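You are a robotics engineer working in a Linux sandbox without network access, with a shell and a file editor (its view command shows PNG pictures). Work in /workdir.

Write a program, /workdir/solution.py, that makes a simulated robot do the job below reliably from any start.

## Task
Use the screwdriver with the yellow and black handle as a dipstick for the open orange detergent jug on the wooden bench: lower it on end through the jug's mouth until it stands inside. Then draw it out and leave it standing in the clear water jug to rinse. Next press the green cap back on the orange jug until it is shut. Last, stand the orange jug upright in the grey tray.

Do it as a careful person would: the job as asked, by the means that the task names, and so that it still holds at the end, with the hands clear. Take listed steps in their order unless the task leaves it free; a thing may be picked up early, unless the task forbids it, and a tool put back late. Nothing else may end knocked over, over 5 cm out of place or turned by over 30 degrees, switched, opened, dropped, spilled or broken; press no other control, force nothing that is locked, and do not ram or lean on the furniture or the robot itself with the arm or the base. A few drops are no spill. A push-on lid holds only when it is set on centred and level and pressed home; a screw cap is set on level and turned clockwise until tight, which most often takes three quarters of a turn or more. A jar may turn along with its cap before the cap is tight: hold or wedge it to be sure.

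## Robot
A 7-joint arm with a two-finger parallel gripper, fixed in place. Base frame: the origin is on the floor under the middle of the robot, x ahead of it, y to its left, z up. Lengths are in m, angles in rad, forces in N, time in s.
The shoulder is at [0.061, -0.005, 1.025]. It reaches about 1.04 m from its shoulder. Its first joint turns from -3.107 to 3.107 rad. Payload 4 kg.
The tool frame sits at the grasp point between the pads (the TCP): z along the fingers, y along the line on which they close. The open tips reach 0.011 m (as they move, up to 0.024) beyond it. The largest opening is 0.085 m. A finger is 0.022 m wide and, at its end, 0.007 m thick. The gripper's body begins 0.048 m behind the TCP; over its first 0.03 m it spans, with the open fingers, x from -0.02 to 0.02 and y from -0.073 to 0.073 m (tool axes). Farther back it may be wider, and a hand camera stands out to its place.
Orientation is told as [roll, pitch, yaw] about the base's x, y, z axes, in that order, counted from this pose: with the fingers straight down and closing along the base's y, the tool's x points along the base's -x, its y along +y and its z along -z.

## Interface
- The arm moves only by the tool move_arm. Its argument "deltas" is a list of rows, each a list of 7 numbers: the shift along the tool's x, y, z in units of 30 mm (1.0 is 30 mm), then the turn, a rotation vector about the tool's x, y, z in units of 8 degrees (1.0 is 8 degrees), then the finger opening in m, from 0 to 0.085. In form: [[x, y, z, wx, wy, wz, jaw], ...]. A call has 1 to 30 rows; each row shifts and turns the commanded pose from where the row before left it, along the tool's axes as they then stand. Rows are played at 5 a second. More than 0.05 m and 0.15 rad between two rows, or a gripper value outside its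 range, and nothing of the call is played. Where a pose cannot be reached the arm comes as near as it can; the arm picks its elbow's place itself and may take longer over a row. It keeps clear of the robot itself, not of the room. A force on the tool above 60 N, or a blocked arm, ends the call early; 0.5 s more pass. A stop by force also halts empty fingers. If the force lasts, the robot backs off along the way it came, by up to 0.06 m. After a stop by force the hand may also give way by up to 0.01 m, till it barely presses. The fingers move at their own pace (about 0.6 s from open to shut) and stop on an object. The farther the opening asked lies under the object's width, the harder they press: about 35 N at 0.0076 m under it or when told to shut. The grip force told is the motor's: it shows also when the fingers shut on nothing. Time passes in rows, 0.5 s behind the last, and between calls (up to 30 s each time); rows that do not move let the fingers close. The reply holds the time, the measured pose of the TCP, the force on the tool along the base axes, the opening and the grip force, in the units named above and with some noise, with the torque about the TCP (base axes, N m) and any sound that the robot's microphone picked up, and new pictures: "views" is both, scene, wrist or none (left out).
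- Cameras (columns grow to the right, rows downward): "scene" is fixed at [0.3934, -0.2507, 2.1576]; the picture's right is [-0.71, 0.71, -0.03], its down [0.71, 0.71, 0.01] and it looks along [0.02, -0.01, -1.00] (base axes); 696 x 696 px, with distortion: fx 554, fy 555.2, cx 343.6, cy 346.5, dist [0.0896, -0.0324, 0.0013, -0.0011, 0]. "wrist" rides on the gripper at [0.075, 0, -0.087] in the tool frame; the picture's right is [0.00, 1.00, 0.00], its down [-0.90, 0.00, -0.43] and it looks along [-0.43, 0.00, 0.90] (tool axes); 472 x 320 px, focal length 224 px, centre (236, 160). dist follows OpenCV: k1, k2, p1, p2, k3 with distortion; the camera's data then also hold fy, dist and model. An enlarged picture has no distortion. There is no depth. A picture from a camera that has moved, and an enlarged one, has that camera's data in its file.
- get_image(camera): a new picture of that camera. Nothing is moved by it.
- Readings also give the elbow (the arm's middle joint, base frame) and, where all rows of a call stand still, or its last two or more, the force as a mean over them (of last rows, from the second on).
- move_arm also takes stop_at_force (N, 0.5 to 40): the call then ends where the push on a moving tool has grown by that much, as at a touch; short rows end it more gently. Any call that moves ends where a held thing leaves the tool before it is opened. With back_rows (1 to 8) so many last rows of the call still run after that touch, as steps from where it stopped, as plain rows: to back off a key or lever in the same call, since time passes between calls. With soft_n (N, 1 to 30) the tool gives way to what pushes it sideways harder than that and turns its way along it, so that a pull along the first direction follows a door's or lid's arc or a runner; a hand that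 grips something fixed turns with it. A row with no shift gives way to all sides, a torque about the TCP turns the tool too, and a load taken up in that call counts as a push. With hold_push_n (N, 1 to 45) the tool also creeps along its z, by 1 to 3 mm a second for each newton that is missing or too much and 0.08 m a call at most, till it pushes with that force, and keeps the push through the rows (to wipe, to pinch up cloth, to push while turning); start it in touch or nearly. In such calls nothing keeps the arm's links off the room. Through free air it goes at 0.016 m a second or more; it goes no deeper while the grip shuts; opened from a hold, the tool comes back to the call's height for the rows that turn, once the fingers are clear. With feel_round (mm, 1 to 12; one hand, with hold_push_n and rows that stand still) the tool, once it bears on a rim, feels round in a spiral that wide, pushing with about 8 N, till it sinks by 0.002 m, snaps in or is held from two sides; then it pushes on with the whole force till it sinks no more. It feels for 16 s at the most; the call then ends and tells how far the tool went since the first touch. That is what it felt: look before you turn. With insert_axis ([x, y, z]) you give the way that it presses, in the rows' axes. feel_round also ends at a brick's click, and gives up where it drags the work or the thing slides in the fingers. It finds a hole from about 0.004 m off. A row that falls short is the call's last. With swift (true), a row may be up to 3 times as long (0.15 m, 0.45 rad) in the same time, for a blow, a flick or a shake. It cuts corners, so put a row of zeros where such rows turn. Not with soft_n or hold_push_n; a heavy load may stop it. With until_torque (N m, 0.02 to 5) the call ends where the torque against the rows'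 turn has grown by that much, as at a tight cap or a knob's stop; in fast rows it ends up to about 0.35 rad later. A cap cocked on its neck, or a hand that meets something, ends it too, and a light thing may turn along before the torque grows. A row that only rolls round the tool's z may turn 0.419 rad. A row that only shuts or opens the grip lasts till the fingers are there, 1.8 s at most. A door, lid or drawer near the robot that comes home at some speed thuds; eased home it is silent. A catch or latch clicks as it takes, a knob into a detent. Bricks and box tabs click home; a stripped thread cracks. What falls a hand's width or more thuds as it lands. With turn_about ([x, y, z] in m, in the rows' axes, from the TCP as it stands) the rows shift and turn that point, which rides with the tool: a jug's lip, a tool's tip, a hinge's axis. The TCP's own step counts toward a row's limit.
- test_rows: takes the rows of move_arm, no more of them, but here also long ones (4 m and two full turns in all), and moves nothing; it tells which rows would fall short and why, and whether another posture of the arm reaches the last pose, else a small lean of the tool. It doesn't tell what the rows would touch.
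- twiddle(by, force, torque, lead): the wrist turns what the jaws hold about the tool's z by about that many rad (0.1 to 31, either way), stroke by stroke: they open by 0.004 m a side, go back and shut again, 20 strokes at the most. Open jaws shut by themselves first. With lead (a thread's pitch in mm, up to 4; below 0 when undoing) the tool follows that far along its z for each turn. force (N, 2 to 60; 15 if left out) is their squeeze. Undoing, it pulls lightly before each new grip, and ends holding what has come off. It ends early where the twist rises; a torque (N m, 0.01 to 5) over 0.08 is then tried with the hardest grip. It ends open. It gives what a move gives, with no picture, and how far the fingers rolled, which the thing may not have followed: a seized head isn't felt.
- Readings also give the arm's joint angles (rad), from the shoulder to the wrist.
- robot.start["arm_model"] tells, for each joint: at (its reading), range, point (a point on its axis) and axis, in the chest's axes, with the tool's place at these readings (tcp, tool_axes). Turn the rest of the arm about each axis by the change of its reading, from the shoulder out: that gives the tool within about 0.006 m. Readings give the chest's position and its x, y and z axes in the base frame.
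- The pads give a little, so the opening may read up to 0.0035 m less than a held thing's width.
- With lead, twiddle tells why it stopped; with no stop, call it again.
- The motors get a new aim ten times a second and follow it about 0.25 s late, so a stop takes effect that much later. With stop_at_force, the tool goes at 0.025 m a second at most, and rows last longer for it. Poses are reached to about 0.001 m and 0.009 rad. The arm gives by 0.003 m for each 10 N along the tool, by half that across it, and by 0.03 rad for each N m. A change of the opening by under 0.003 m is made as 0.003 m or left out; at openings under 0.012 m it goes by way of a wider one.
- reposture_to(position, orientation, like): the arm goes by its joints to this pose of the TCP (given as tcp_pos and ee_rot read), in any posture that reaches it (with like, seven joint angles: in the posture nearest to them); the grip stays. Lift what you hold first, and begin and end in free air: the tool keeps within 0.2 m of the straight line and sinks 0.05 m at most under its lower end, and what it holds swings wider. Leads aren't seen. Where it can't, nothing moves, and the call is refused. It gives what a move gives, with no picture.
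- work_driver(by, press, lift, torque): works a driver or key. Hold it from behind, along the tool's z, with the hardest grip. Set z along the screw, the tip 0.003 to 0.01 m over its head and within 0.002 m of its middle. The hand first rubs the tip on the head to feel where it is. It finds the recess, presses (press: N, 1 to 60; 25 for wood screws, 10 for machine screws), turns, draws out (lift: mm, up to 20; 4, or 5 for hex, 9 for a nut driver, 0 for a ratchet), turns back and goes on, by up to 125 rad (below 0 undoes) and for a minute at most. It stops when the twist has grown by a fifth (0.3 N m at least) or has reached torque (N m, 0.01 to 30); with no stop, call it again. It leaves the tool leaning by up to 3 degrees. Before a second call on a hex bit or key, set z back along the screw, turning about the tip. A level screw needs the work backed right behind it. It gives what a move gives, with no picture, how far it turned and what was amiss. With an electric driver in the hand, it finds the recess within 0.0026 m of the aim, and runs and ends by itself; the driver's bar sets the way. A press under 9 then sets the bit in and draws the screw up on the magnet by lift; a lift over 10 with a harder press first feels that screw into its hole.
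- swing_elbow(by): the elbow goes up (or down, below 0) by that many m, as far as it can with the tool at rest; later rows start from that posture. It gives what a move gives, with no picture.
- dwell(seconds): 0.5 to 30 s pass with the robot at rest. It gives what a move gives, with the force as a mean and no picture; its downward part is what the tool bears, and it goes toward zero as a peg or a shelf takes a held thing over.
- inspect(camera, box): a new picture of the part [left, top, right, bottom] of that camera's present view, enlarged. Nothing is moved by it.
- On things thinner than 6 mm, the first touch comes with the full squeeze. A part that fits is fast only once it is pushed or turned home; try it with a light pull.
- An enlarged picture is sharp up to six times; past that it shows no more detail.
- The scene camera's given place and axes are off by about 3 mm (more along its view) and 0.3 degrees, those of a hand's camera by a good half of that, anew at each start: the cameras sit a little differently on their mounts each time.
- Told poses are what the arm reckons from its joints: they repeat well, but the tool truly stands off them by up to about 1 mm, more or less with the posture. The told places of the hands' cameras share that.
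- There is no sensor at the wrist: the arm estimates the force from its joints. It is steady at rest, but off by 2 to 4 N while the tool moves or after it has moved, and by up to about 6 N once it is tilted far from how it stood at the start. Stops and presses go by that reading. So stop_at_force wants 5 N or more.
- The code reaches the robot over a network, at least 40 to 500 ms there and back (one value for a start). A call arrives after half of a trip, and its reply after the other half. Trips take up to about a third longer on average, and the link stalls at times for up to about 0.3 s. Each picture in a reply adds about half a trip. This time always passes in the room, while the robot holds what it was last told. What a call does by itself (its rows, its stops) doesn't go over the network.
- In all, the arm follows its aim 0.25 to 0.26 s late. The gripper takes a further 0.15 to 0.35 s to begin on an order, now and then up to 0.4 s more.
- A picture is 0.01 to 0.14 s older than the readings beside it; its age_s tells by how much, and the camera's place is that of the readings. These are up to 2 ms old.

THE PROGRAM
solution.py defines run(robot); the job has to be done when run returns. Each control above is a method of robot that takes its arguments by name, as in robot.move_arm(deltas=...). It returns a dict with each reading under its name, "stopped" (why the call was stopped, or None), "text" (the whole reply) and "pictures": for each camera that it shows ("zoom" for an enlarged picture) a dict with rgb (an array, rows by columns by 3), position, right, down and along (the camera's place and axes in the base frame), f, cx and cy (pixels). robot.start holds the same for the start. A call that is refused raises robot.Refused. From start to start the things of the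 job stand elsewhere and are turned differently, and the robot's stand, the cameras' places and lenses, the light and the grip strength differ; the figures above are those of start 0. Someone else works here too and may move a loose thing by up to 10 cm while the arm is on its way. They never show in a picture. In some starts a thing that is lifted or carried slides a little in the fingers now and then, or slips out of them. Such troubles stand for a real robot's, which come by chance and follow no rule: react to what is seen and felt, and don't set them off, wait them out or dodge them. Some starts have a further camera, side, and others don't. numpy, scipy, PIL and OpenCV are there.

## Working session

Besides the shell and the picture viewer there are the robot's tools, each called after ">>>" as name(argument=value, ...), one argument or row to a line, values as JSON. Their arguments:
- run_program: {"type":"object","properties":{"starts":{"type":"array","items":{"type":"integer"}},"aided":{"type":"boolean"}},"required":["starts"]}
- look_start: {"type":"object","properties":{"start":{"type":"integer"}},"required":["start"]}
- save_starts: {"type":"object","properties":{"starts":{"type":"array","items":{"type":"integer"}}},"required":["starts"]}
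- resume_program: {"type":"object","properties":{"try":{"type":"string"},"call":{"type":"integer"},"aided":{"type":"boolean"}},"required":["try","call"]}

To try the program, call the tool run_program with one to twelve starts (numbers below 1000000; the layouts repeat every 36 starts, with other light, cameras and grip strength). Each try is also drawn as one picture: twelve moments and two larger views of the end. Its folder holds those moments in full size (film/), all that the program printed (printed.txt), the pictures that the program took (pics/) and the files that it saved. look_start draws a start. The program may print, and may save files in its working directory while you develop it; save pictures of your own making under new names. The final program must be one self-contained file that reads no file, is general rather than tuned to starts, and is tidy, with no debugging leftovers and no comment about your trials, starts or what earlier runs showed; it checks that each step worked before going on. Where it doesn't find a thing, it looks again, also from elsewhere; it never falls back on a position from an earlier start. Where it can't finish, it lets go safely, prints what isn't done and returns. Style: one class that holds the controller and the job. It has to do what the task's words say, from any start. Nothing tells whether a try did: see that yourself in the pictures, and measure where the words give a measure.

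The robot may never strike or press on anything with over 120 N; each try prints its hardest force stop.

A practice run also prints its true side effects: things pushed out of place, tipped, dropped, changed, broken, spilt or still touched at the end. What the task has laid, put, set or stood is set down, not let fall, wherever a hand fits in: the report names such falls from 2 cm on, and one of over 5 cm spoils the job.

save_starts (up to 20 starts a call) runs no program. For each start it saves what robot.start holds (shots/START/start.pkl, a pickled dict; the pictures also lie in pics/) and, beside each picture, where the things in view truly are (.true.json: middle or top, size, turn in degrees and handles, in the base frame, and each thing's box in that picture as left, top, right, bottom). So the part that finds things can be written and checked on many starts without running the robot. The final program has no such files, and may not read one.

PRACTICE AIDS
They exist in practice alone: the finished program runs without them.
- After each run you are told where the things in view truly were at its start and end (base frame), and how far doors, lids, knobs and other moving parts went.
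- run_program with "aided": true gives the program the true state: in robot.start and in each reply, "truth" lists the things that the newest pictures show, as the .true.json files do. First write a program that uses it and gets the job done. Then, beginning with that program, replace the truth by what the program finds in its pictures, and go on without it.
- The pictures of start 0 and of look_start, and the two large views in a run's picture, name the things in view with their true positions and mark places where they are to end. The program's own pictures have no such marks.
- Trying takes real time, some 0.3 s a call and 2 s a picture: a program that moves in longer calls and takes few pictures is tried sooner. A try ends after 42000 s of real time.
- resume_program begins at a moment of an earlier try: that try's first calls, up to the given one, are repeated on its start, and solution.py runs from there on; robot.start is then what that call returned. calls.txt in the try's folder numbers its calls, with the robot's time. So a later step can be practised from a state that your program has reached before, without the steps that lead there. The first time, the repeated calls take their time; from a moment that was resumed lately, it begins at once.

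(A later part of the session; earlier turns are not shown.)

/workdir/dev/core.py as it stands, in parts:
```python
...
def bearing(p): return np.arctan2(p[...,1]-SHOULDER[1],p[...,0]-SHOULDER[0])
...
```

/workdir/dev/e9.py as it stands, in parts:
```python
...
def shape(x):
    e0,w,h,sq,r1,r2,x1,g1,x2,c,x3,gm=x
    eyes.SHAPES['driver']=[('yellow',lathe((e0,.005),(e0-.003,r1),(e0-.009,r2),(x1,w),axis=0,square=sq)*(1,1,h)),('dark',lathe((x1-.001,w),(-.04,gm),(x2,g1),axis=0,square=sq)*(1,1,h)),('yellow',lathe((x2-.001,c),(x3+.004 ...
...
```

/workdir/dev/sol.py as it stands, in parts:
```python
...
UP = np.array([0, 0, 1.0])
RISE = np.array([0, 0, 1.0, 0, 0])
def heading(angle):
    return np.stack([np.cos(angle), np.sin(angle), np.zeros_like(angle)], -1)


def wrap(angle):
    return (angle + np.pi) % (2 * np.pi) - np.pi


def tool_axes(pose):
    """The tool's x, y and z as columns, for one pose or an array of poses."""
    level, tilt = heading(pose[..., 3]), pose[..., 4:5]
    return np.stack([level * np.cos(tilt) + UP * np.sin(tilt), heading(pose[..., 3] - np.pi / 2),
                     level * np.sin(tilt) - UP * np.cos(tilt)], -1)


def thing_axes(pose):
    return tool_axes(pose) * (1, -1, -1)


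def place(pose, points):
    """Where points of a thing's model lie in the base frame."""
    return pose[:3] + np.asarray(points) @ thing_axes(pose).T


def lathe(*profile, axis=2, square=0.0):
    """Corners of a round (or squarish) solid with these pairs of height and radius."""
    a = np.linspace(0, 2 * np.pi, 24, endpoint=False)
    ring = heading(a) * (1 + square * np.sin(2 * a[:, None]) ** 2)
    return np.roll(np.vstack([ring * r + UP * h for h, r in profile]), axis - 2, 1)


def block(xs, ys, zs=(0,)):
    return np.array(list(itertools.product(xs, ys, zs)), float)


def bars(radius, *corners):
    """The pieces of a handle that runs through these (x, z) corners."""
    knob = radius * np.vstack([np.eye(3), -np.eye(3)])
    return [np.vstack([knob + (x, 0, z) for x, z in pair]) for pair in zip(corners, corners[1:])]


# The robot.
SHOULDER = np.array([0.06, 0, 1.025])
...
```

View /workdir/viz/s.jpg

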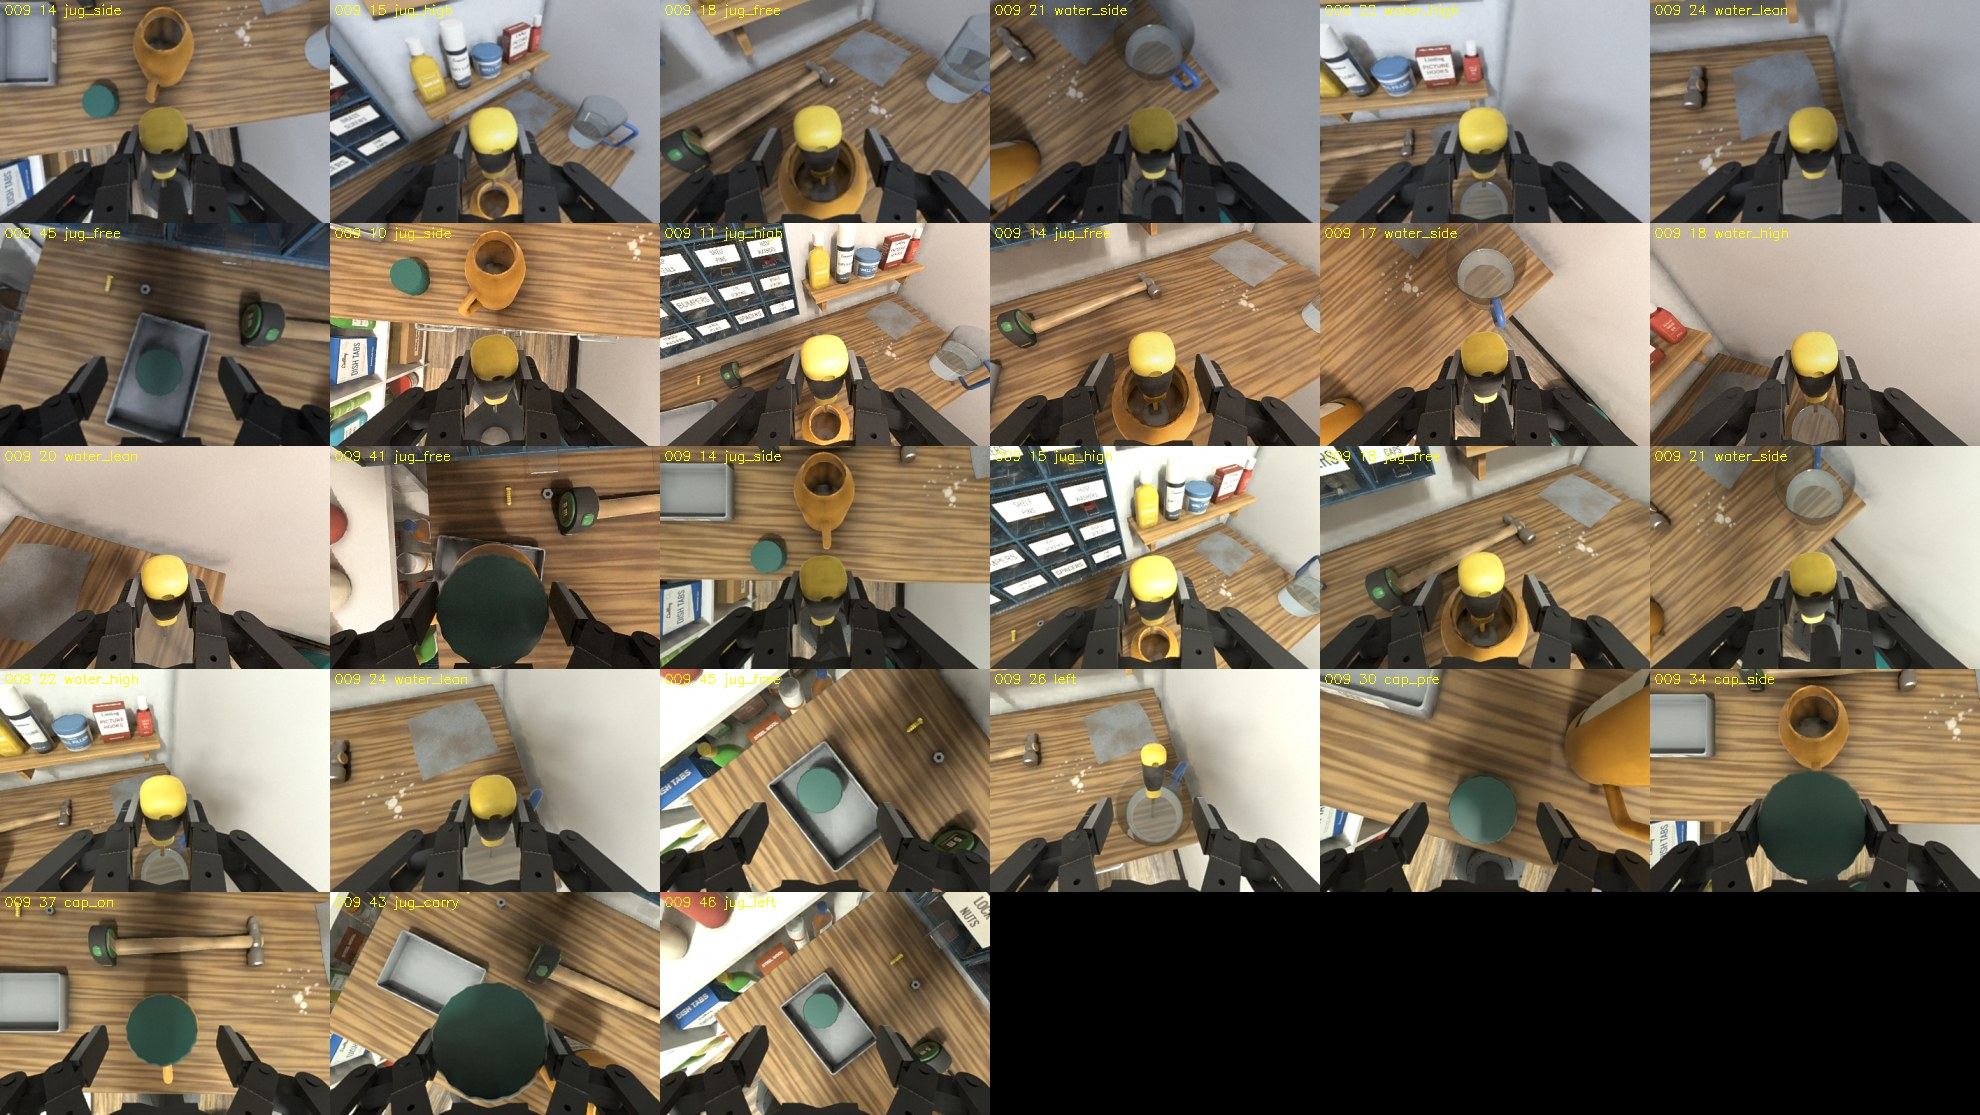

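```bash
cd /workdir/dev; python - <<'EOF'
src=open('sol.py').read()
head=src[:src.index('# The robot.')]
body='''# The robot. A hold is a pose relative to the tool: a place in its axes, then two angles added.
SHOULDER = np.array([0.06, 0, 1.025])
UPPER_ARM, FOREARM, HAND = 0.421, 0.314, 0.3095
OPEN, AJAR = 0.085, 0.065
LOOK_DOWN = 0.45  # the tilt at which the camera looks straight down
CAMERA = np.array([0.075, 0, -0.087, 0, 0])
FINGERTIP = np.array([-0.009, 0, 0.024, 0, 0])  # the lower edge of the shut, tilted fingers
HAND_BALLS = [(0, 0, -0.075, 0.03), (0, 0, -0.1, 0.04), (0, 0, -0.14, 0.042), (0, 0, -0.18, 0.042),
              (0, 0, -0.22, 0.042), (0, 0, -0.26, 0.048), (0, 0, -0.31, 0.065),
              (-0.035, 0, -0.105, 0.03), (0.083, 0, -0.1, 0.025), (0.055, 0, -0.115, 0.015),
              (0.062, 0.025, -0.15, 0.028), (0.062, -0.025, -0.15, 0.028)]
# The left finger's outline in the picture, at openings of 0.085 m and 0.033 m.
FINGER_OUTLINE = np.array([
    [(0, 275), (25, 260), (60, 262), (88, 243), (118, 206), (142, 190), (154, 192), (159, 218),
     (132, 283), (131, 320), (0, 320)],
    [(0, 318), (112, 232), (150, 234), (166, 215), (178, 188), (195, 182), (203, 186), (204, 215),
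     (196, 262), (193, 320), (0, 320)]], float)

# The work place. The bench's own frame sits at the middle of its front edge, x toward the wall.
TOP = 0.88
BENCH_SIDE = np.array([0.32, -0.32, TOP, -np.pi / 4, 0])  # where the first look for it goes
FURNITURE = np.array([  # boxes as x, y and z ranges in that frame
    (0, 0.5, -0.52, 0.52, -1, 0),  # bench
    (0.293, 0.5, -0.3, 0.35, 0, 0.035), (0.273, 0.5, 0.05, 0.4, 0, 0.07),  # tools at its back
    (0.363, 0.5, 0.01, 0.51, 0.165, 0.46),  # cabinet
    (0.393, 0.5, -0.52, -0.01, 0.12, 0.39), (0.233, 0.5, -0.6, 0.6, 0.7, 1.4),  # shelves
    (0.498, 2, -2, 2, -1, 2), (-2, 2, -2, -0.57, -1, 2), (-2, 2, 0.575, 2, -1, 2)])  # walls, rack
SURVEYS = [[(0, 0.27, 0.5), (0, 0, 0.5), (0, -0.27, 0.5)],  # camera places in that frame
           [(0.12, -0.33, 0.44), (0.12, -0.11, 0.44), (0.12, 0.11, 0.44), (0.12, 0.33, 0.44)]]

# The things. Jugs have their handle along x. The screwdriver's origin is in its yellow butt.
JUG, WATER, CAP, TRAY, DRIVER = 'orange jug', 'water jug', 'cap', 'tray', 'screwdriver'
BUTT, BENCH = 'butt', 'bench'
THINGS = (CAP, JUG, WATER, TRAY, DRIVER)
FLOOR = 0.004  # thickness of the jugs' and the tray's bottoms
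RIM = {JUG: 0.165, WATER: 0.15}
LEAN = {JUG: np.radians(7.5), WATER: np.radians(18)}  # of the screwdriver when it rests on the rim
TIP_OFFSET = 0.014  # from the jug's axis to the tip of the leaning screwdriver
SEAT = 0.152  # height of the cap's foot when it sits on the neck
CAP_HEIGHT, CAP_GRIP = 0.038, 0.024
LENGTH = 0.211  # from the screwdriver's origin to its tip
BUTT_HOLD = np.array([0.0227, 0, 0.0024, 0, np.radians(25)])
WIDTH = {DRIVER: 0.0335, CAP: 0.072}

COLOURS = {'blank': 0, 'orange': 1, 'yellow': 2, 'black': 0.7, 'steel': 0.5, 'green': 1, 'blue': 3,
           'water': 1, 'grey': 1, 'wood': 1, 'other': 1}  # with their weights in a fit
CODE = {colour: i for i, colour in enumerate(COLOURS)}
WEIGHTS = np.array(list(COLOURS.values()), np.float32)
YELLOW_BUTT = lathe((0.005, 0.005), (0.002, 0.0105), (-0.004, 0.016), (-0.014, 0.0175),
                    axis=0, square=0.06) * (1, 1, 0.93)
PARTS = {
    JUG: [('orange', lathe((0, 0.045), (0.006, 0.048), (0.115, 0.048), (0.147, 0.03))),
          ('orange', lathe((0.147, 0.0295), (0.165, 0.0295))), ('blank', lathe((0.165, 0.028)))]
    + [('orange', bar) for bar in bars(0.0065, (0.045, 0.11), (0.085, 0.103), (0.085, 0.04),
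                                       (0.045, 0.03))],
    WATER: [('water', lathe((0.07, 0.051), (0.077, 0.053)))]
    + [('blue', bar) for bar in bars(0.006, (0.06, 0.131), (0.094, 0.13), (0.093, 0.037),
                                     (0.056, 0.036))],
    CAP: [('green', lathe((0, 0.036), (CAP_HEIGHT, 0.034)))],
    TRAY: [('grey', block((-0.09, 0.09), (-0.06, 0.06), (0, 0.03)))],
    DRIVER: [('yellow', YELLOW_BUTT),
             ('black', lathe((-0.015, 0.0175), (-0.04, 0.0177), (-0.076, 0.0098),
                             axis=0, square=0.06) * (1, 1, 0.93)),
             ('yellow', lathe((-0.077, 0.0114), (-0.097, 0.0114), (-0.101, 0.009), axis=0)),
             ('steel', lathe((-0.101, 0.003), (-0.207, 0.003), axis=0))],
    BUTT: [('yellow', YELLOW_BUTT)],
    BENCH: [('wood', block((0, 0.1), (-0.52, 0.52))), ('other', block((-0.06, 0), (-0.52, 0.52)))]
    + [('wood', block((0.1, 0.25), (0.44 * s, 0.52 * s))) for s in (-1, 1)]
    + [('other', block((0, 0.25), (0.52 * s, 0.56 * s))) for s in (-1, 1)]}
# How a thing is first spotted: the colour, height and radius of a patch, and its origin's height.
PATCH = {JUG: ('orange', 0.09, 0.035, 0), WATER: ('water', 0.07, 0.03, 0),
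         CAP: ('green', 0.025, 0.02, 0), TRAY: ('grey', 0.015, 0.04, 0),
         DRIVER: ('yellow', 0.016, 0.008, 0.0155), BUTT: ('yellow', 0.205, 0.008, 0.209)}
# The colour that must end at a thing's outline, and how much it counts where it doesn't.
HALO = {JUG: ('orange', 1), WATER: ('blue', 1), CAP: ('green', 1), TRAY: ('grey', 2),
        DRIVER: ('black', 1), BUTT: ('yellow', 1)}
BULK = {  # balls that stand for a thing in planning
    JUG: [(0, 0, 0.05, 0.05), (0, 0, 0.105, 0.049), (0, 0, 0.149, 0.032), (0.075, 0, 0.105, 0.02)],
    WATER: [(0, 0, 0.122, 0.057), (0.082, 0, 0.128, 0.02)],
    CAP: [(0, 0, 0.019, 0.038)],
    TRAY: [(x, y, 0.012, 0.036) for x in (-0.06, -0.02, 0.02, 0.06) for y in (-0.03, 0.03)],
    DRIVER: [(-x, 0, 0, 0.019 if x < 0.1 else 0.008) for x in np.linspace(0.005, 0.205, 9)]}
VIEW_HEIGHT = {JUG: 0.36, WATER: 0.38, CAP: 0.24, TRAY: 0.3, DRIVER: 0.26}
GOOD_MATCH = 0.35
SLIDE, TURN, LIFT = 0.008 * np.eye(5)[:2], 0.12 * np.eye(5)[3:4], 0.004 * np.eye(5)[2:3]
ATTEMPTS = 12


class DetergentJob:
    """The controller and the job. A step that goes wrong raises RuntimeError and is tried again."""

    def __init__(self, robot):
        self.robot = robot
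        self.reading = robot.start
        self.jaw = OPEN
        roll = robot.start['joint angles'][6]
        self.pose = np.array([0, 0, 0, bearing(np.array(robot.start['tcp_pos'])) + roll, 0])
        self.rebase()
        self.heard = ''
        self.random = np.random.default_rng(0)
        self.bench = BENCH_SIDE
        self.wood = None  # the bench's colour, against which all others are judged
        self.mount = np.zeros(3)  # correction of the camera's place, in the tool's axes
        self.things = {}  # poses of what rests
        self.held = {}  # holds of what is carried
        self.dipped = self.rinsing = self.shut = self.stowed = False

    # ---- The job ----

    def run(self):
        for _ in range(ATTEMPTS):
            try:
                self.get_clear()
                self.survey()
                if not self.steps_left():
                    return
                for step, _ in self.steps_left():
                    step()
            except (RuntimeError, self.robot.Refused) as trouble:
                print(f'Trouble: {trouble}')
        self.give_up()

    def steps_left(self):
        steps = [(self.dipped, self.dip, 'standing the screwdriver in the orange jug'),
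                 (self.rinsing, self.rinse, 'standing the screwdriver in the water jug'),
                 (self.shut, self.shut_jug, 'pressing the cap shut'),
                 (self.stowed, self.stow_jug, 'standing the orange jug in the tray')]
        return [(step, text) for done, step, text in steps if not done]

    def dip(self):
        self.stand_driver_in(JUG)
        self.dipped = True

    def rinse(self):
        self.stand_driver_in(WATER)
        self.rinsing = True

    def shut_jug(self):
        if not self.cap_is_seated():
            if CAP not in self.held:
                self.take_cap()
            self.set_cap_on()
        self.press_cap()
        self.shut = True

    def stow_jug(self):
        self.look_down_at(TRAY)
        self.look_down_at(JUG)
        _, grasp = self.approach(CAP, self.plan_jug_grasp)
        self.lower(grasp)
        home = self.things[JUG]
        self.take(CAP, JUG)
        self.carry_to_tray(home)
        self.set_down(self.pose - 0.036 * RISE, OPEN)
        self.move(self.pose + 0.06 * RISE)
        self.stowed = True

    def get_clear(self):
        """Rises from wherever a step was broken off. The jug isn't carried about needlessly."""
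        self.rebase()
        self.check_grip(complain=False)
        heights = np.arange(0, 0.21, 0.03)
        room = self.clearance(self.pose + np.outer(heights, RISE))
        if room[0] < 0.02:
            self.feel(self.pose + heights[np.argmax(np.minimum(room, 0.025))] * RISE, 15)
        if JUG in self.held:
            self.put_down()
        if not self.held:
            self.grip(OPEN)

    def give_up(self):
        for step in (self.get_clear, self.put_down, self.let_go_below, self.get_clear):
            try:
                step()
            except (RuntimeError, self.robot.Refused) as trouble:
                print(f'Trouble: {trouble}')
        for _, text in self.steps_left():
            print(f'Not done: {text}')

    # ---- The screwdriver ----

    def take_driver(self):
        jug = self.driver_stands_in()
        if jug:
            _, grasp = self.approach(DRIVER, lambda: self.plan_standing_grasp(jug))
            self.lower(grasp)
            pose = self.things[DRIVER]
            lean = (np.pi / 2 - pose[4]) * np.cos(pose[3] - grasp[3])
            self.things[DRIVER] = np.r_[pose[:3], grasp[3], np.pi / 2 - lean]
            self.take(DRIVER)
            self.lower(self.upright_in(jug, grasp[3], 0.025), 10)
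            self.lower(self.upright_in(jug, grasp[3], RIM[jug] + 0.025), 10)
        else:
            self.look_down_at(DRIVER)
            self.grip(AJAR)
            path = self.approach(DRIVER, self.plan_lying_grasp)
            if len(path) > 2:
                self.shift_driver(*path[1:])
                return self.take_driver()
            self.lower(path[1])
            self.take(DRIVER)
            self.move(path[0], step=0.012)
        self.fit_held(self.look())

    def plan_lying_grasp(self):
        """A grasp by the butt or, where there is no room for it, a move to where there is."""
        pose = self.things[DRIVER]
        grasp = tool_for(pose, BUTT_HOLD)
        if self.sweep([grasp + 0.07 * RISE, grasp], skip=[DRIVER]).min() >= 0.015:
            return [grasp + 0.07 * RISE, grasp]
        spots = self.free_spots(DRIVER, BUTT_HOLD)
        paths, costs = [], []
        for turn, tilt, depth in itertools.product((0, np.pi), (0, 0.2, -0.2, 0.45, 0.7), (0.044, 0.03)):
            grasp = tool_for(np.r_[place(pose, (-depth, 0, 0)), pose[3] + turn, tilt],
                             np.array([0, 0, 0.011, 0, 0]))
            room = self.sweep([grasp + 0.06 * RISE, grasp], skip=[DRIVER]).min()
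            if room > 0 and len(spots):
                hold = hold_on(grasp, pose)
                goals = tool_for(spots, hold)
                room = np.minimum(room, self.room_to_stand(goals, {DRIVER: hold}))
                cost = span(grasp, goals) + 0.3 * abs(tilt) - 2 * depth - 30 * np.minimum(room, 0.025)
                paths.append([grasp + 0.06 * RISE, grasp, goals[np.argmin(cost)]])
                costs.append(cost.min() if room[np.argmin(cost)] > 0 else np.inf)
        if not np.isfinite(costs).any():
            raise RuntimeError('no room to take the screwdriver')
        return paths[np.argmin(costs)]

    def shift_driver(self, grasp, goal):
        self.lower(grasp)
        self.take(DRIVER)
        self.move(grasp + 0.03 * RISE, step=0.01)
        self.travel(goal + 0.03 * RISE)
        self.set_down(goal, AJAR)
        self.move(goal + 0.07 * RISE)

    def plan_standing_grasp(self, jug):
        pose = self.things[DRIVER]
        paths, costs = [], []
        for azimuth in np.r_[self.headings(pose), self.pose[3]]:
            lean = (np.pi / 2 - pose[4]) * heading(pose[3] - azimuth)
            grasp = tool_for(np.r_[pose[:3], azimuth, np.pi / 2 - lean[0]], BUTT_HOLD)
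            paths.append([drawn_back(grasp), grasp, grasp + (RIM[jug] + 0.025) * RISE])
            costs.append(5 * abs(lean[1]) + span(self.pose, paths[-1][0]))
        return self.choose(paths, costs, skip=[DRIVER, jug])[:2]

    def upright_in(self, jug, azimuth, height, lean=0.0, offset=0.0):
        """The tool's pose that has the screwdriver's tip at this height in the jug."""
        tip = self.things[jug][:3] + height * UP - offset * heading(azimuth)
        butt = tip + LENGTH * (np.cos(lean) * UP + np.sin(lean) * heading(azimuth))
        return tool_for(np.r_[butt, azimuth, np.pi / 2 - lean], self.held[DRIVER])

    def plan_insertion(self, jug):
        paths, costs = [], []
        for azimuth in self.headings(self.things[jug]):
            rest = self.upright_in(jug, azimuth, FLOOR, LEAN[jug], TIP_OFFSET)
            paths.append([self.upright_in(jug, azimuth, RIM[jug] + 0.025),
                          self.upright_in(jug, azimuth, 0.09), rest, drawn_back(rest)])
            aside = abs(azimuth - bearing(self.things[jug]))
            costs.append(0.5 * abs(aside - 0.5) + 0.1 * abs(azimuth - self.pose[3]))
        return self.choose(paths, costs, skip=[jug], low=True)

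    def stand_driver_in(self, jug):
        if DRIVER not in self.held:
            self.take_driver()
        for _ in range(4):
            self.stand_off(jug)
            above = self.plan_insertion(jug)[0]
            self.travel(above)
            view = self.look()
            self.fit_held(view)
            if self.is_below(view, jug):
                break
        else:
            raise RuntimeError(f'the {jug} is not under the screwdriver')
        self.settle(self.upright_in(jug, above[3], RIM[jug] + 0.025))
        self.lower(self.upright_in(jug, above[3], 0.09), 6)
        rest = self.upright_in(jug, above[3], FLOOR, LEAN[jug], TIP_OFFSET)
        self.lower(rest + 0.02 * RISE, 6)
        self.set_down(rest, AJAR)
        self.move(drawn_back(self.pose), step=0.015)
        self.observe(DRIVER)
        if self.driver_stands_in() != jug:
            raise RuntimeError(f'the screwdriver does not stand in the {jug}')

    def driver_stands_in(self):
        pose = self.things.get(DRIVER)
        if pose is not None and pose[4] > 1:
            return min((JUG, WATER), key=lambda jug: apart(pose, self.things[jug]))

    # ---- The cap ----

    def plan_cap_grasp(self):
        paths, costs = [], []
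        for azimuth, tilt in itertools.product(self.headings(self.things[CAP]), (LOOK_DOWN, 0.6)):
            grasp = np.r_[self.things[CAP][:3] + CAP_GRIP * UP, azimuth, tilt]
            paths.append([grasp + 0.06 * RISE, grasp])
            costs.append(0.3 * abs(azimuth - bearing(grasp)) + tilt)
        return self.choose(paths, costs, skip=[CAP, JUG] if self.cap_is_up() else [CAP], low=True)

    def take_cap(self):
        self.look_down_at(CAP)
        from_bench = not self.cap_is_up()
        above, grasp = self.approach(CAP, self.plan_cap_grasp)
        self.lower(grasp)
        self.things[CAP][3] = grasp[3]
        self.take(CAP)
        if from_bench:  # its true height is known here, which shows the camera's error
            self.fit_held(self.look())
            error = carried(self.pose, self.held[CAP])[2] - TOP
            self.mount -= error * tool_axes(self.pose)[2]
        self.move(above, step=0.012)

    def cap_over_neck(self, azimuth, height):
        return tool_for(np.r_[self.things[JUG][:3] + height * UP, azimuth, 0], self.held[CAP])

    def plan_capping(self):
        paths, costs = [], []
        for azimuth in self.headings(self.things[JUG]):
            above = self.cap_over_neck(azimuth, 0.205)
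            before = above - np.r_[0.105 * heading(azimuth), 0, 0]
            paths.append([before, above, self.cap_over_neck(azimuth, SEAT)])
            costs.append(0.3 * abs(azimuth - bearing(above)) + 10 * self.overhang(before))
        return self.choose(paths, costs, skip=[JUG], low=True)

    def set_cap_on(self):
        azimuth = self.approach(JUG, self.plan_capping)[0][3]
        self.move(self.cap_over_neck(azimuth, 0.19), step=0.02)
        self.settle(self.cap_over_neck(azimuth, RIM[JUG] + 0.008))
        seated = self.cap_over_neck(azimuth, SEAT)
        if self.feel(seated - 0.012 * RISE, 6, step=0.002):
            raise RuntimeError('the cap did not meet the neck')
        if self.pose[2] > seated[2] + 0.006:  # caught on the rim
            down = -tool_axes(self.pose)[2]
            self.play([[0] * 7] * 5, hold_push_n=10, feel_round=5, insert_axis=down.tolist())
            self.rebase()
        self.release(OPEN)
        self.move(self.pose + 0.06 * RISE, step=0.015)
        self.observe(CAP)
        if not self.cap_is_seated():
            raise RuntimeError('the cap does not sit on the neck')

    def plan_press(self):
        top = self.things[CAP][:3] + CAP_HEIGHT * UP
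        paths, costs = [], []
        for azimuth, tilt in itertools.product(self.headings(top), (LOOK_DOWN, 0.6)):
            touch = tool_for(np.r_[top, azimuth, tilt], FINGERTIP)
            paths.append([touch + 0.04 * RISE, touch])
            costs.append(span(self.pose, touch) + tilt)
        return self.choose(paths, costs, skip=[CAP, JUG])

    def press_cap(self):
        """Presses the middle of the cap with the shut fingers, ever harder, until it snaps."""
        above, touch = self.approach(CAP, self.plan_press)
        self.grip(0)
        self.heard = ''
        if self.feel(touch - 0.012 * RISE, 6, step=0.003):
            raise RuntimeError('the fingers did not meet the cap')
        for _ in range(14):
            if 'snap' in self.heard or self.reading['ft_force'][2] > 48:
                break
            self.move(self.pose - 0.002 * RISE)
        self.move(above, step=0.015)
        self.grip(OPEN)
        self.observe(CAP)
        if not self.cap_is_seated():
            raise RuntimeError('the cap did not stay on the neck')

    def cap_is_up(self):
        return CAP in self.things and self.things[CAP][2] > TOP + SEAT / 2

    def cap_is_seated(self):
        return (self.cap_is_up() and apart(self.things[CAP], self.things[JUG]) < 0.012
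                and self.things[CAP][2] < self.things[JUG][2] + SEAT + 0.007)

    # ---- The shut jug ----

    def places_in_tray(self, hold):
        """The tool's poses that stand the jug in the tray, and how awkward each is."""
        tray = self.things[TRAY]
        for end, askew in itertools.product((0, np.pi), np.radians([0, 20, -20, 35, -35])):
            middle = tray[:3] + FLOOR * UP - 0.015 * heading(tray[3] + end)
            goal = tool_for(np.r_[middle, tray[3] + end + askew, 0], hold)
            yield goal, 0.3 * abs(askew) + 0.3 * abs(goal[3] - bearing(goal))

    def plan_jug_grasp(self):
        jug = self.things[JUG]
        paths, costs = [], []
        for azimuth, tilt in itertools.product(self.headings(jug), (LOOK_DOWN, 0.6)):
            grasp = np.r_[self.things[CAP][:2], jug[2] + SEAT + CAP_GRIP, azimuth, tilt]
            for goal, cost in self.places_in_tray(hold_on(grasp, jug)):
                paths.append([grasp + 0.06 * RISE, grasp, goal + 0.06 * RISE, goal])
                costs.append(cost + tilt + 0.3 * abs(azimuth - bearing(jug))
                             + 0.1 * abs(goal[3] - azimuth))
        return self.choose(paths, costs, skip=[CAP, JUG, TRAY])[:2]

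    def carry_to_tray(self, home):
        """Carries the jug just over the tray's rim, in stages, with a look after each."""
        self.move(self.pose + 0.04 * RISE, step=0.006)
        for _ in range(6):
            goals, costs = zip(*self.places_in_tray(self.held[JUG]))
            paths = [[goal + 0.036 * RISE, goal + 0.06 * RISE] for goal in goals]
            costs = [cost + span(self.pose, goal) for goal, cost in zip(goals, costs)]
            goal = self.choose(paths, costs, skip=[TRAY])[0]
            distance = apart(self.pose, goal)
            if distance < 0.2:
                return self.travel(goal, skip=[TRAY])
            self.travel(goal + (self.pose - goal) * 0.16 / distance, skip=[TRAY])
            view = self.look()
            self.check_jug_follows(view, home)
            self.update([view], TRAY)
        raise RuntimeError('the tray was not reached')

    def check_jug_follows(self, view, home):
        views = self.unhidden([view], JUG, home)
        pose = carried(self.pose, self.held[JUG])
        if (self.match(views, JUG, home) > GOOD_MATCH
                and self.score(views, JUG, home) > self.score(views, JUG, pose)):
            del self.held[JUG]
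            self.things[JUG], self.shut = home, False
            raise RuntimeError('the cap came off the jug')

    def jug_is_in_tray(self):
        tray = self.things[TRAY]
        along, across, _ = np.abs((self.things[JUG] - tray)[:3] @ thing_axes(tray))
        return along < 0.05 and across < 0.02

    # ---- Handling ----

    def headings(self, point):
        return bearing(point) + np.radians(np.arange(-90, 91, 15))

    def approach(self, name, plan):
        """Goes to the start of a planned path and looks; plans anew while the thing has moved."""
        for _ in range(4):
            path, before = plan(), self.things[name]
            self.travel(path[0])
            self.observe(name)
            after = self.things[name]
            turned = name == DRIVER and after[4] == 0 and abs(wrap(after[3] - before[3])) > 0.06
            if apart(before, after) < 0.012 and not turned:
                return [pose + (after - before) * (1, 1, 0, 0, 0) for pose in path]
        raise RuntimeError(f'the {name} does not stay in one place')

    def take(self, *names):
        opening = self.jaw
        if abs(self.grip(0) - WIDTH[names[0]]) > 0.006:
            self.grip(opening)
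            raise RuntimeError(f'the fingers missed the {names[0]}')
        self.held = {name: hold_on(self.pose, self.things.pop(name)) for name in names}

    def release(self, opening):
        self.things.update({name: carried(self.pose, hold) for name, hold in self.held.items()})
        self.held = {}
        self.grip(opening)

    def check_grip(self, complain=True):
        if self.held and self.reading['grip_width'] < 0.004:
            lost, self.held = ' and the '.join(self.held), {}
            if complain:
                raise RuntimeError(f'the {lost} slipped from the fingers')

    def set_down(self, goal, opening):
        """Lowers the load until it bears, near the goal's height, and lets go."""
        if self.feel(goal - 0.015 * RISE, 6, step=0.002):
            raise RuntimeError('the load found nothing to stand on')
        if self.pose[2] > goal[2] + 0.018:
            raise RuntimeError('the load met something on its way down')
        self.release(opening)

    def free_spots(self, name, hold):
        """Poses on the bench where the thing, held so, can be put and taken again."""
        xy = block(np.arange(0.06, 0.24, 0.03), np.arange(-0.4, 0.41, 0.04), [PATCH[name][3]])
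        spots = np.array([(*point, angle, 0) for point in place(self.bench, xy)
                          for angle in np.radians(np.arange(0, 360, 15))])
        balls = np.array(BULK[name])[:, :3]
        inward = self.on_bench(spots[:, None, :3] + balls @ thing_axes(spots).swapaxes(1, 2))[..., 0]
        spots = spots[(inward.min(1) > 0.03) & (inward.max(1) < 0.27)]
        return spots[self.room_to_stand(tool_for(spots, hold), {name: hold}) > 0.025]

    def room_to_stand(self, poses, held):
        return np.minimum(*(self.clearance(poses + height * RISE, list(held), True, held)
                            for height in (0, 0.06)))

    def put_down(self):
        if self.held:
            name = JUG if JUG in self.held else next(iter(self.held))
            goals = tool_for(self.free_spots(name, self.held[name]), self.held[name])
            if not len(goals):
                raise RuntimeError(f'no room to put the {name} down')
            goal = goals[np.argmin(span(self.pose, goals))]
            self.travel(goal + 0.04 * RISE)
            self.set_down(goal, OPEN)
            self.move(self.pose + 0.06 * RISE)

    def let_go_below(self):
        if self.held and not self.feel(np.r_[self.pose[:2], TOP, self.pose[3:]], 6):
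            self.release(OPEN)

    # ---- Looking ----

    def survey(self):
        """Finds the bench and all things from high up, and checks what has been done so far."""
        views, found = [], {}
        for stations in SURVEYS:
            shots = []
            for point in place(self.bench, stations):
                self.travel(tool_for(np.r_[point, self.bench[3], 0.52], CAMERA))
                shots.append(self.shoot())
            if self.wood is None:
                self.wood = np.median(self.chroma(shots[1]['rgb'])[60:170, 100:380], (0, 1))
            views += [self.prepare(shot) for shot in shots]
            if not self.things:
                self.find_bench(views)
            found = {name: self.locate(views, name) for name in THINGS if name not in self.held}
            if all(found.values()):
                self.rinsing &= self.driver_stands_in() == WATER
                self.shut &= self.cap_is_seated()
                self.stowed &= self.shut and self.jug_is_in_tray()
                return
        raise RuntimeError('not seen: ' + ', '.join(name for name in found if not found[name]))

    def find_bench(self, views):
        points = place(self.bench, block(np.arange(-0.09, 0.1, 0.03), (-0.05, 0, 0.05)))
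        pose = max((np.r_[point, self.bench[3:]] for point in points),
                   key=lambda pose: self.score(views, BENCH, pose))
        self.bench = self.refine(views, BENCH, pose, np.vstack([2 * SLIDE, TURN / 6]), 4)

    def camera_over(self, name, height, backs):
        paths, costs = [], []
        middle = place(self.things[name], np.mean(BULK[name], 0)[:3])
        for azimuth, tilt, back in itertools.product(self.headings(middle), (0.45, 0.6, 0.3, 0.8), backs):
            point = np.r_[middle[:2], TOP + height] - back * heading(azimuth)
            pose = tool_for(np.r_[point, azimuth, tilt], CAMERA)
            paths.append([pose])
            costs.append(abs(tilt - LOOK_DOWN) + 0.3 * abs(azimuth - bearing(middle))
                         + 5 * abs(back - backs[0]) + 5 * self.overhang(pose))
        self.travel(self.choose(paths, costs)[0])
        self.observe(name)

    def look_down_at(self, name):
        height = VIEW_HEIGHT[JUG if name == CAP and self.cap_is_up() else name]
        self.camera_over(name, height, (0, 0.04, 0.08, 0.14))

    def stand_off(self, jug):
        """Looks at a jug from where the screwdriver in the hand doesn't hide it."""
        self.camera_over(jug, 0.37, (0.11, 0.14, 0.09, 0.17))

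    def observe(self, name):
        view = self.look()
        self.fit_held(view)
        if not self.update([view], name):
            raise RuntimeError(f'the {name} is not seen where it was')

    def update(self, views, name):
        """Fits this thing anew, and searches for any other that is plainly not in its place."""
        found = self.locate(views, name)
        for other, pose in list(self.things.items()):
            clear = self.unhidden(views, other, pose)
            if (other != name and self.share_seen(clear, other, pose) > 0.6
                    and self.match(clear, other, pose) < 0.1):
                self.locate(views, other)
        return found

    def locate(self, views, name):
        """Keeps the best fit of a thing, near its last pose or anywhere else, if that is good."""
        fits, known = [], self.things.get(name)
        if name == CAP:
            starts = self.search(views, CAP) + [pose for pose in [known] if pose is not None]
            starts += [self.things[JUG] + SEAT * RISE] if JUG in self.things else []
            fits = [self.fit(views, CAP, pose) for pose in starts]
        else:
            fits = [self.fit(views, name, pose) for pose in self.search(views, name)]
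            if known is not None and known[4] < 1:
                quality, pose = self.fit(views, name, known * (1, 1, 1, 1, 0))
                fits.append((quality + 0.05, pose))
        if name == DRIVER:
            fits += self.standing_fits(views)
        quality, pose = max(fits, key=lambda fit: fit[0], default=(0, None))
        if quality > GOOD_MATCH:
            self.things[name] = pose
        return quality > GOOD_MATCH

    def fit(self, views, name, pose):
        views = self.unhidden(views, name, pose)
        if name != CAP:
            steps = np.vstack([SLIDE, TURN])
        else:
            steps = np.vstack([SLIDE, LIFT]) if pose[2] > TOP + SEAT / 2 else SLIDE
        pose = self.refine(views, name, pose, steps)
        return self.match(views, name, pose) * min(1, 3 * self.share_seen(views, name, pose)), pose

    def standing_fits(self, views):
        """The screwdriver standing in a jug: its lean follows from where the butt is."""
        jugs = [self.things[jug] for jug in (JUG, WATER) if jug in self.things]
        for pose in self.search(views, BUTT) if jugs else []:
            pose = self.refine(views, BUTT, pose, SLIDE)
            jug = min(jugs, key=lambda jug: apart(jug, pose))
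            if apart(jug, pose) < 0.1:
                x, y = (pose - jug)[:2]
                lean = np.arcsin((np.hypot(x, y) + TIP_OFFSET) / LENGTH)
                pose[2:] = TOP + FLOOR + LENGTH * np.cos(lean), np.arctan2(y, x), np.pi / 2 - lean
                pose = self.refine(views, BUTT, pose, SLIDE / 2)
                yield self.match(views, BUTT, pose), pose

    def search(self, views, name):
        """Rough poses of a thing, from the patches of its colour anywhere on the bench."""
        colour, height, radius, origin = PATCH[name]
        xs, ys = np.arange(-0.04, 0.4, 0.005), np.arange(-0.52, 0.52, 0.005)
        grid = place(self.bench, block(xs, ys, [height])).reshape(len(xs), len(ys), 3)
        votes = count = 0
        for view in views:
            at = self.project(view, grid).astype(np.float32)
            evidence = np.maximum(view['evidence'][..., CODE[colour]], 0)
            votes += cv2.remap(evidence, at, None, cv2.INTER_LINEAR)
            count += cv2.remap(view['seen'], at, None, cv2.INTER_NEAREST)
        votes = cv2.GaussianBlur(votes / np.maximum(count, 1), (0, 0), radius / 0.005,
                                 borderType=cv2.BORDER_CONSTANT)
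        peaks = (votes == cv2.dilate(votes, np.ones((5, 5)))) & (votes > 0.15)
        poses = []
        for x, y, _ in grid[peaks][np.argsort(-votes[peaks])[:6]]:
            pose = np.array([x, y, TOP + origin, 0, np.pi / 2 if name == BUTT else 0])
            if name not in (CAP, BUTT):
                clear = self.unhidden(views, name, pose)
                for rounds in (2, 0):
                    turned = pose + np.outer(np.radians(np.arange(0, 360, 7.5)), np.eye(5)[3])
                    pose = max(turned, key=lambda pose: self.score(clear, name, pose))
                    pose = self.refine(clear, name, pose, np.vstack([SLIDE, TURN]), rounds)
            poses.append(pose)
        return poses

    def fit_held(self, view):
        """Measures how the screwdriver or the cap sits in the fingers."""
        if len(self.held) != 1:
            return
        (name, hold), = self.held.items()
        pose, axes = carried(self.pose, hold), tool_axes(self.pose)
        pivot = self.pose[:3] + 0.013 * axes[:, 2] * (name == DRIVER)
        if name == DRIVER:
            def swung(angle):
                arm = Rotation.from_rotvec(-angle * axes[:, 1] * -1).apply(pose[:3] - pivot)
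                return np.r_[pivot + arm, pose[3], pose[4] + angle]
            angle = max(np.radians(np.arange(-40, 61, 4)),
                        key=lambda a: self.score([view], name, swung(a)) - 100 * abs(a))
            pose = swung(angle)
        sight = pose[:3] - view['position']
        sight /= np.linalg.norm(sight)
        shifts = np.array([axes[:, 1], np.cross(sight, axes[:, 1]), 2 * sight]) * 0.002
        pitch = np.r_[0.002 * heading(pose[3]) * (name == CAP), 0, 0.05]
        pose = self.refine([view], name, pose, np.vstack([np.pad(shifts, [(0, 0), (0, 2)]), pitch]), 5)
        if self.match([view], name, pose) < GOOD_MATCH:
            raise RuntimeError(f'the {name} is not seen in the fingers')
        self.held[name] = hold_on(self.pose, pose)

    def is_below(self, view, jug):
        """Whether the jug shows through the gap between the fingers."""
        views = self.unhidden([view], jug, self.things[jug])
        return self.match(views, jug, self.things[jug], [PATCH[jug][0]]) > 0.2

    # ---- Pictures ----

    def shoot(self):
        picture = self.play([[0] * 6 + [self.jaw]], views='wrist')['pictures']['wrist']
        self.check_grip()
        return dict(picture, position=picture['position'] + tool_axes(self.pose) @ self.mount,
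                    opening=self.reading['grip_width'],
                    held={name: carried(self.pose, hold) for name, hold in self.held.items()})

    def look(self):
        return self.prepare(self.shoot())

    @staticmethod
    def chroma(rgb):
        log = np.log(cv2.GaussianBlur(rgb.astype(np.float32), (0, 0), 0.7) + 4)
        return log[..., :2] - log[..., 1:]

    def prepare(self, shot):
        """Adds to a picture the evidence for each colour, from -1 to 1, and where it counts."""
        rgb = shot['rgb']
        a, b = np.moveaxis(self.chroma(rgb) - self.wood, 2, 0)
        redder = (a - 0.17 * b + 0.045 + 0.06 * (rgb[..., 0] > 243)) / 0.05
        pale, tint = -0.6 * a - 0.8 * b, 0.8 * a - 0.6 * b
        neutral = np.minimum((0.17 - np.abs(tint)) / 0.05, (0.62 - pale) / 0.08)
        light = cv2.GaussianBlur(rgb.mean(2), (0, 0), 0.7)
        wood = (0.075 - np.hypot(a, b)) / 0.04
        tests = dict(
            blank=[0 * a], orange=[(0.3 * a + b - 0.16) / 0.1, (a + 0.15) / 0.05],
            yellow=[(b - a - 0.17) / 0.1, -redder, (b + 0.1) / 0.1, (a + 0.3) / 0.08],
            black=[(pale - 0.15) / 0.1, neutral, (np.median(light) + 10 - light) / 15],
            steel=[(pale - 0.15) / 0.1, neutral], green=[(-tint - 0.13) / 0.08, (pale - 0.2) / 0.15],
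            blue=[(pale - 0.55) / 0.15, (tint + 0.2) / 0.08], water=[(pale - 0.12) / 0.08, neutral],
            grey=[(pale - 0.2) / 0.12, neutral], wood=[wood], other=[-wood])
        evidence = np.dstack([np.min(tests[colour], 0) for colour in COLOURS])
        seen = np.ones(a.shape, np.uint8)
        seen[305:, 172:300] = 0
        wide, narrow = FINGER_OUTLINE
        finger = wide + (narrow - wide) * (OPEN - shot['opening']) / 0.052
        for outline in (finger, finger * (-1, 1) + (472, 0)):
            cv2.fillPoly(seen, [outline.astype(np.int32)], 0)
        seen = cv2.erode(seen, np.ones((5, 5)))
        return dict(shot, seen=seen,
                    evidence=np.clip(evidence, -1, 1).astype(np.float32) * seen[..., None])

    def unhidden(self, views, name, pose):
        """The views without what is hidden by things that are held or stand taller."""
        def top(name, pose):
            return place(pose, np.array(BULK[name])[:, :3])[:, 2].max()
        taller = {other: at for other, at in self.things.items() if top(other, at) > top(name, pose)}
        result = []
        for view in views:
            cover = np.zeros_like(view['seen'])
            for other, at in {**taller, **view['held']}.items():
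                if other != name:
                    label, box = self.render(view, other, at)
                    cover[box] |= label
            free = cv2.dilate(cover, np.ones((11, 11))) == 0
            result.append(dict(view, seen=view['seen'] * free,
                               evidence=view['evidence'] * free[..., None]))
        return result

    @staticmethod
    def project(view, points):
        axes = np.array([view['right'], view['down'], view['along']])
        ray = (points - view['position']) @ axes.T
        return (ray[..., :2] / np.maximum(ray[..., 2:], 0.02) * view['f']
                + (view['cx'] - 0.5, view['cy'] - 0.5))

    def render(self, view, name, pose):
        """A thing's colour codes, drawn into the box of the picture that holds it."""
        axes = thing_axes(pose).T
        parts = [(colour, pose[:3] + points @ axes) for colour, points in PARTS[name]]
        parts.sort(key=lambda part: (part[0] != 'water',
                                     -np.linalg.norm(part[1].mean(0) - view['position'])))
        hulls = [cv2.convexHull(self.project(view, points).astype(np.float32))[:, 0]
                 for _, points in parts]
        corners, size = np.vstack(hulls), np.array(view['seen'].shape[::-1])
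        low = np.clip(corners.min(0) - 8, 0, size - 1).astype(int)
        high = np.clip(corners.max(0) + 9, low + 1, size).astype(int)
        label = np.zeros((high - low)[::-1], np.uint8)
        for (colour, _), hull in zip(parts, hulls):
            out = hull - hull.mean(0)  # drawing adds half a pixel all round
            hull = hull - 0.5 * out / np.maximum(np.hypot(*out.T), 0.5)[:, None]
            cv2.fillConvexPoly(label, ((hull - low) * 16).round().astype(np.int32), CODE[colour], 8, 4)
        return label, np.s_[low[1]:high[1], low[0]:high[0]]

    def score(self, views, name, pose):
        total = 0
        for view in views:
            label, box = self.render(view, name, pose)
            evidence = np.take_along_axis(view['evidence'][box], label[..., None], 2)[..., 0]
            total += (evidence * WEIGHTS[label]).sum()
        return total

    def refine(self, views, name, pose, steps, rounds=6):
        best = self.score(views, name, pose)
        for size in 0.5 ** np.arange(rounds):
            for _ in range(8):
                before = best
                for step in np.vstack([steps, -steps]) * size:
                    score = self.score(views, name, pose + step)
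                    if score > best:
                        best, pose = score, pose + step
                if best == before:
                    break
        return pose

    def match(self, views, name, pose, colours=None):
        """How well each colour of a thing is borne out, and ends at its outline: 1 at best."""
        hits, areas = np.zeros((2, len(COLOURS)))
        halo_colour, halo_weight = HALO[name]
        spill, ring = 0, 1
        for view in views:
            label, box = self.render(view, name, pose)
            evidence, seen = view['evidence'][box], view['seen'][box]
            own = np.take_along_axis(evidence, label[..., None], 2)
            hits += np.bincount(label.ravel(), own.ravel(), len(hits))
            areas += np.bincount(label.ravel(), seen.ravel(), len(hits))
            halo = ((cv2.dilate(label, np.ones((15, 15))) > 0)
                    & (cv2.dilate(label, np.ones((5, 5))) == 0) & (seen > 0))
            spill += np.maximum(evidence[..., CODE[halo_colour]][halo], 0).sum()
            ring += halo.sum()
        used = [CODE[colour] for colour in colours or dict(PARTS[name])
                if colour not in ('blank', 'steel')]
        return np.mean((hits[used] - 10) / (areas[used] + 10)) - halo_weight * spill / ring

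    def share_seen(self, views, name, pose):
        points = place(pose, np.vstack([points for _, points in PARTS[name]]))
        return max(cv2.remap(view['seen'], self.project(view, points[None]).astype(np.float32), None,
                             cv2.INTER_NEAREST).mean() for view in views)

    # ---- Planning ----

    def on_bench(self, points):
        return (points - self.bench[:3]) @ thing_axes(self.bench)

    def overhang(self, poses):
        """How far the load is from being well over the bench."""
        if not self.held:
            return 0
        load = self.load_balls(self.held)[:, :3].mean(0)
        return np.maximum(0.03 - self.on_bench(poses[..., :3] + tool_axes(poses) @ load)[..., 0], 0)

    def load_balls(self, held):
        balls = [np.zeros((0, 4))]
        for name, hold in held.items():
            tool = np.array([0, 0, 0, 0, self.pose[4] if np.cos(hold[3]) > 0.99 else -hold[4]])
            bulk = np.array(BULK[name])
            balls.append(np.c_[place(carried(tool, hold), bulk[:, :3]) @ tool_axes(tool), bulk[:, 3]])
        return np.vstack(balls)

    def clearance(self, poses, skip=(), low=False, held=None):
        """The room round the arm and its load at each pose; below zero where it can't be taken.

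        Things in skip are left out; with low, the fingers and the load may touch the bench.
        """
        axes, half = tool_axes(poses), self.reading['grip_width'] / 2
        finger = [(half + 0.002, 0.008, 0.011), (half + 0.004, -0.012, 0.012),
                  (0.028 + 0.6 * half, -0.035, 0.02), (0.04 + 0.3 * half, -0.065, 0.02)]
        working = np.vstack([[(0, side * y, z, r) for side in (-1, 1) for y, z, r in finger],
                             self.load_balls(self.held if held is None else held)])
        balls = np.vstack([working, HAND_BALLS])
        wrist, elbow, reach = self.arm_at(poses)
        centres = np.concatenate([poses[:, None, :3] + balls[:, :3] @ axes.swapaxes(1, 2),
                                  np.linspace(elbow, wrist, 4, endpoint=False, axis=1)], 1)
        local = self.on_bench(centres)[:, :, None]
        outside = np.maximum(FURNITURE[:, 0::2] - local, local - FURNITURE[:, 1::2])
        gaps = np.linalg.norm(np.maximum(outside, 0), axis=-1) + np.minimum(outside.max(-1), 0)
        gaps[:, :len(working), 0] += 0.06 * low
        gaps[:, :2 * len(finger), 1:3] += 0.04 * low
        gaps = gaps.min(-1)
        for name, pose in self.things.items():
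            if name not in skip:
                bulk = np.array(BULK[name])
                away = centres[:, :, None] - place(pose, bulk[:, :3])
                away[..., 2] = np.maximum(away[..., 2], 0)
                gaps = np.minimum(gaps, (np.linalg.norm(away, axis=-1) - bulk[:, 3]).min(-1))
        gaps = (gaps - np.r_[balls[:, 3], [0.06] * 4]).min(1)
        return np.minimum(gaps, reach + np.where(reach < 0, -0.05, 0.03))

    @staticmethod
    def arm_at(poses):
        """The wrist, the elbow at its highest, and the margin to the arm's limits."""
        fingers = tool_axes(poses)[..., 2]
        wrist = poses[:, :3] - HAND * fingers
        length = np.linalg.norm(wrist - SHOULDER, axis=1, keepdims=True)
        along = (wrist - SHOULDER) / length
        across = UP - along * along[:, 2:]
        across /= np.linalg.norm(across, axis=1, keepdims=True)
        out = np.clip((UPPER_ARM ** 2 - FOREARM ** 2 + length ** 2) / (2 * length), -UPPER_ARM, UPPER_ARM)
        elbow = SHOULDER + out * along + np.sqrt(UPPER_ARM ** 2 - out ** 2) * across
        bend = np.arccos(np.clip(((wrist - elbow) * fingers).sum(1) / FOREARM, -1, 1))
        twist = np.abs(poses[:, 3] - bearing(wrist))
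        return wrist, elbow, np.min([0.725 - length[:, 0], length[:, 0] - 0.26, 0.2 * (1.98 - bend),
                                     0.2 * (2.8 - twist), apart(wrist, SHOULDER) - 0.12], 0)

    def sweep(self, path, skip=(), low=True):
        poses = [np.linspace(a, b, int(span(a, b) / 0.012) + 2) for a, b in zip(path, path[1:])]
        return self.clearance(np.vstack(poses or path), skip, low)

    def choose(self, paths, costs, skip=(), low=False):
        """The best of these paths, by their cost and the room along them."""
        best, best_cost = None, np.inf
        for i in np.argsort(costs):
            if costs[i] > best_cost:
                break
            room = self.sweep(paths[i], skip, low).min()
            cost = costs[i] + 30 * max(0, 0.035 - room)
            if room > 0.004 and cost < best_cost:
                best, best_cost = paths[i], cost
        if best is None:
            raise RuntimeError('no pose of the arm has room')
        return best

    def route(self, goal, skip):
        """A way to the goal, straight or by one or two detours, with less room only at its ends."""
        start, margin = self.pose, 0.025
        ends = self.clearance(np.array([start, goal]), skip) - 0.003

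        def is_free(a, b):
            poses = np.linspace(a, b, int(span(a, b) / 0.012) + 2)
            needed = np.minimum(ends[0] + 0.1 * span(start, poses), ends[1] + 0.1 * span(goal, poses))
            return (self.clearance(poses, skip) >= np.minimum(needed, margin)).all()

        if is_free(start, goal):
            return [goal]
        spread = np.array([0.08, 0.08, 0.12, 0.3, 0.3])
        if self.held and (DRIVER not in self.held or abs(self.held[DRIVER][3]) > 0.1):
            spread[4] = 0
        noise = self.random.normal(size=(1500, 5)) * spread * self.random.uniform(0.1, 1.5, (1500, 1))
        noise[:, 2] = np.abs(noise[:, 2]) * (JUG not in self.held)
        vias = start + (goal - start) * self.random.uniform(size=(1500, 1)).round(1) + noise
        vias = vias[self.clearance(vias, skip) >= margin]
        vias = vias[np.argsort(span(start, vias) + span(vias, goal) + 2 * self.overhang(vias))]
        leaving, arriving = [], []
        for via in vias[:400]:
            leaves, arrives = is_free(start, via), is_free(via, goal)
            if leaves and arrives:
                return [via, goal]
            leaving += [via] * int(leaves)
            arriving += [via] * int(arrives)
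        for a, b in sorted(itertools.product(leaving[:30], arriving[:30]),
                           key=lambda p: span(start, p[0]) + span(*p) + span(p[1], goal)):
            if is_free(a, b):
                return [a, b, goal]
        raise RuntimeError('no clear way for the arm')

    # ---- Moving ----

    def play(self, rows, views='none', **options):
        self.reading = self.robot.move_arm(deltas=rows, views=views, **options)
        self.heard += ''.join(line for line in self.reading['text'].splitlines()
                              if line.startswith('heard'))
        return self.reading

    def rebase(self):
        """Takes the measured pose as the one that the next rows start from."""
        axes = Rotation.from_euler('xyz', self.reading['ee_rot']).as_matrix() * (-1, 1, -1)
        self.aim = np.array(self.reading['tcp_pos']), axes
        azimuth = self.pose[3] + wrap(np.arctan2(axes[0, 1], -axes[1, 1]) - self.pose[3])
        self.pose = np.r_[self.aim[0], azimuth, np.arctan2(axes[2, 0], -axes[2, 2])]

    def move(self, *goals, step=0.03, **options):
        """Goes straight through these poses. Returns False where a wanted touch ends the move."""
        path = []
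        for a, b in zip((self.pose,) + goals, goals):
            rows = max(np.linalg.norm((b - a)[:3]) / step, np.hypot(*(b - a)[3:]) / (3.7 * step), 1)
            path += list(np.linspace(a, b, int(np.ceil(rows)) + 1)[1:])
        for first in range(0, len(path), 30):
            rows = []
            for self.pose in path[first:first + 30]:
                (point, axes), self.aim = self.aim, (self.pose[:3], tool_axes(self.pose))
                turn = Rotation.from_matrix(axes.T @ self.aim[1]).as_rotvec() / np.radians(8)
                rows.append(np.r_[(self.pose[:3] - point) @ axes / 0.03, turn, self.jaw].tolist())
            stopped = self.play(rows, **options)['stopped']
            if stopped:
                self.rebase()
            self.check_grip()
            if stopped and 'as much as was asked' not in stopped:
                raise RuntimeError(f'the arm was {stopped}')
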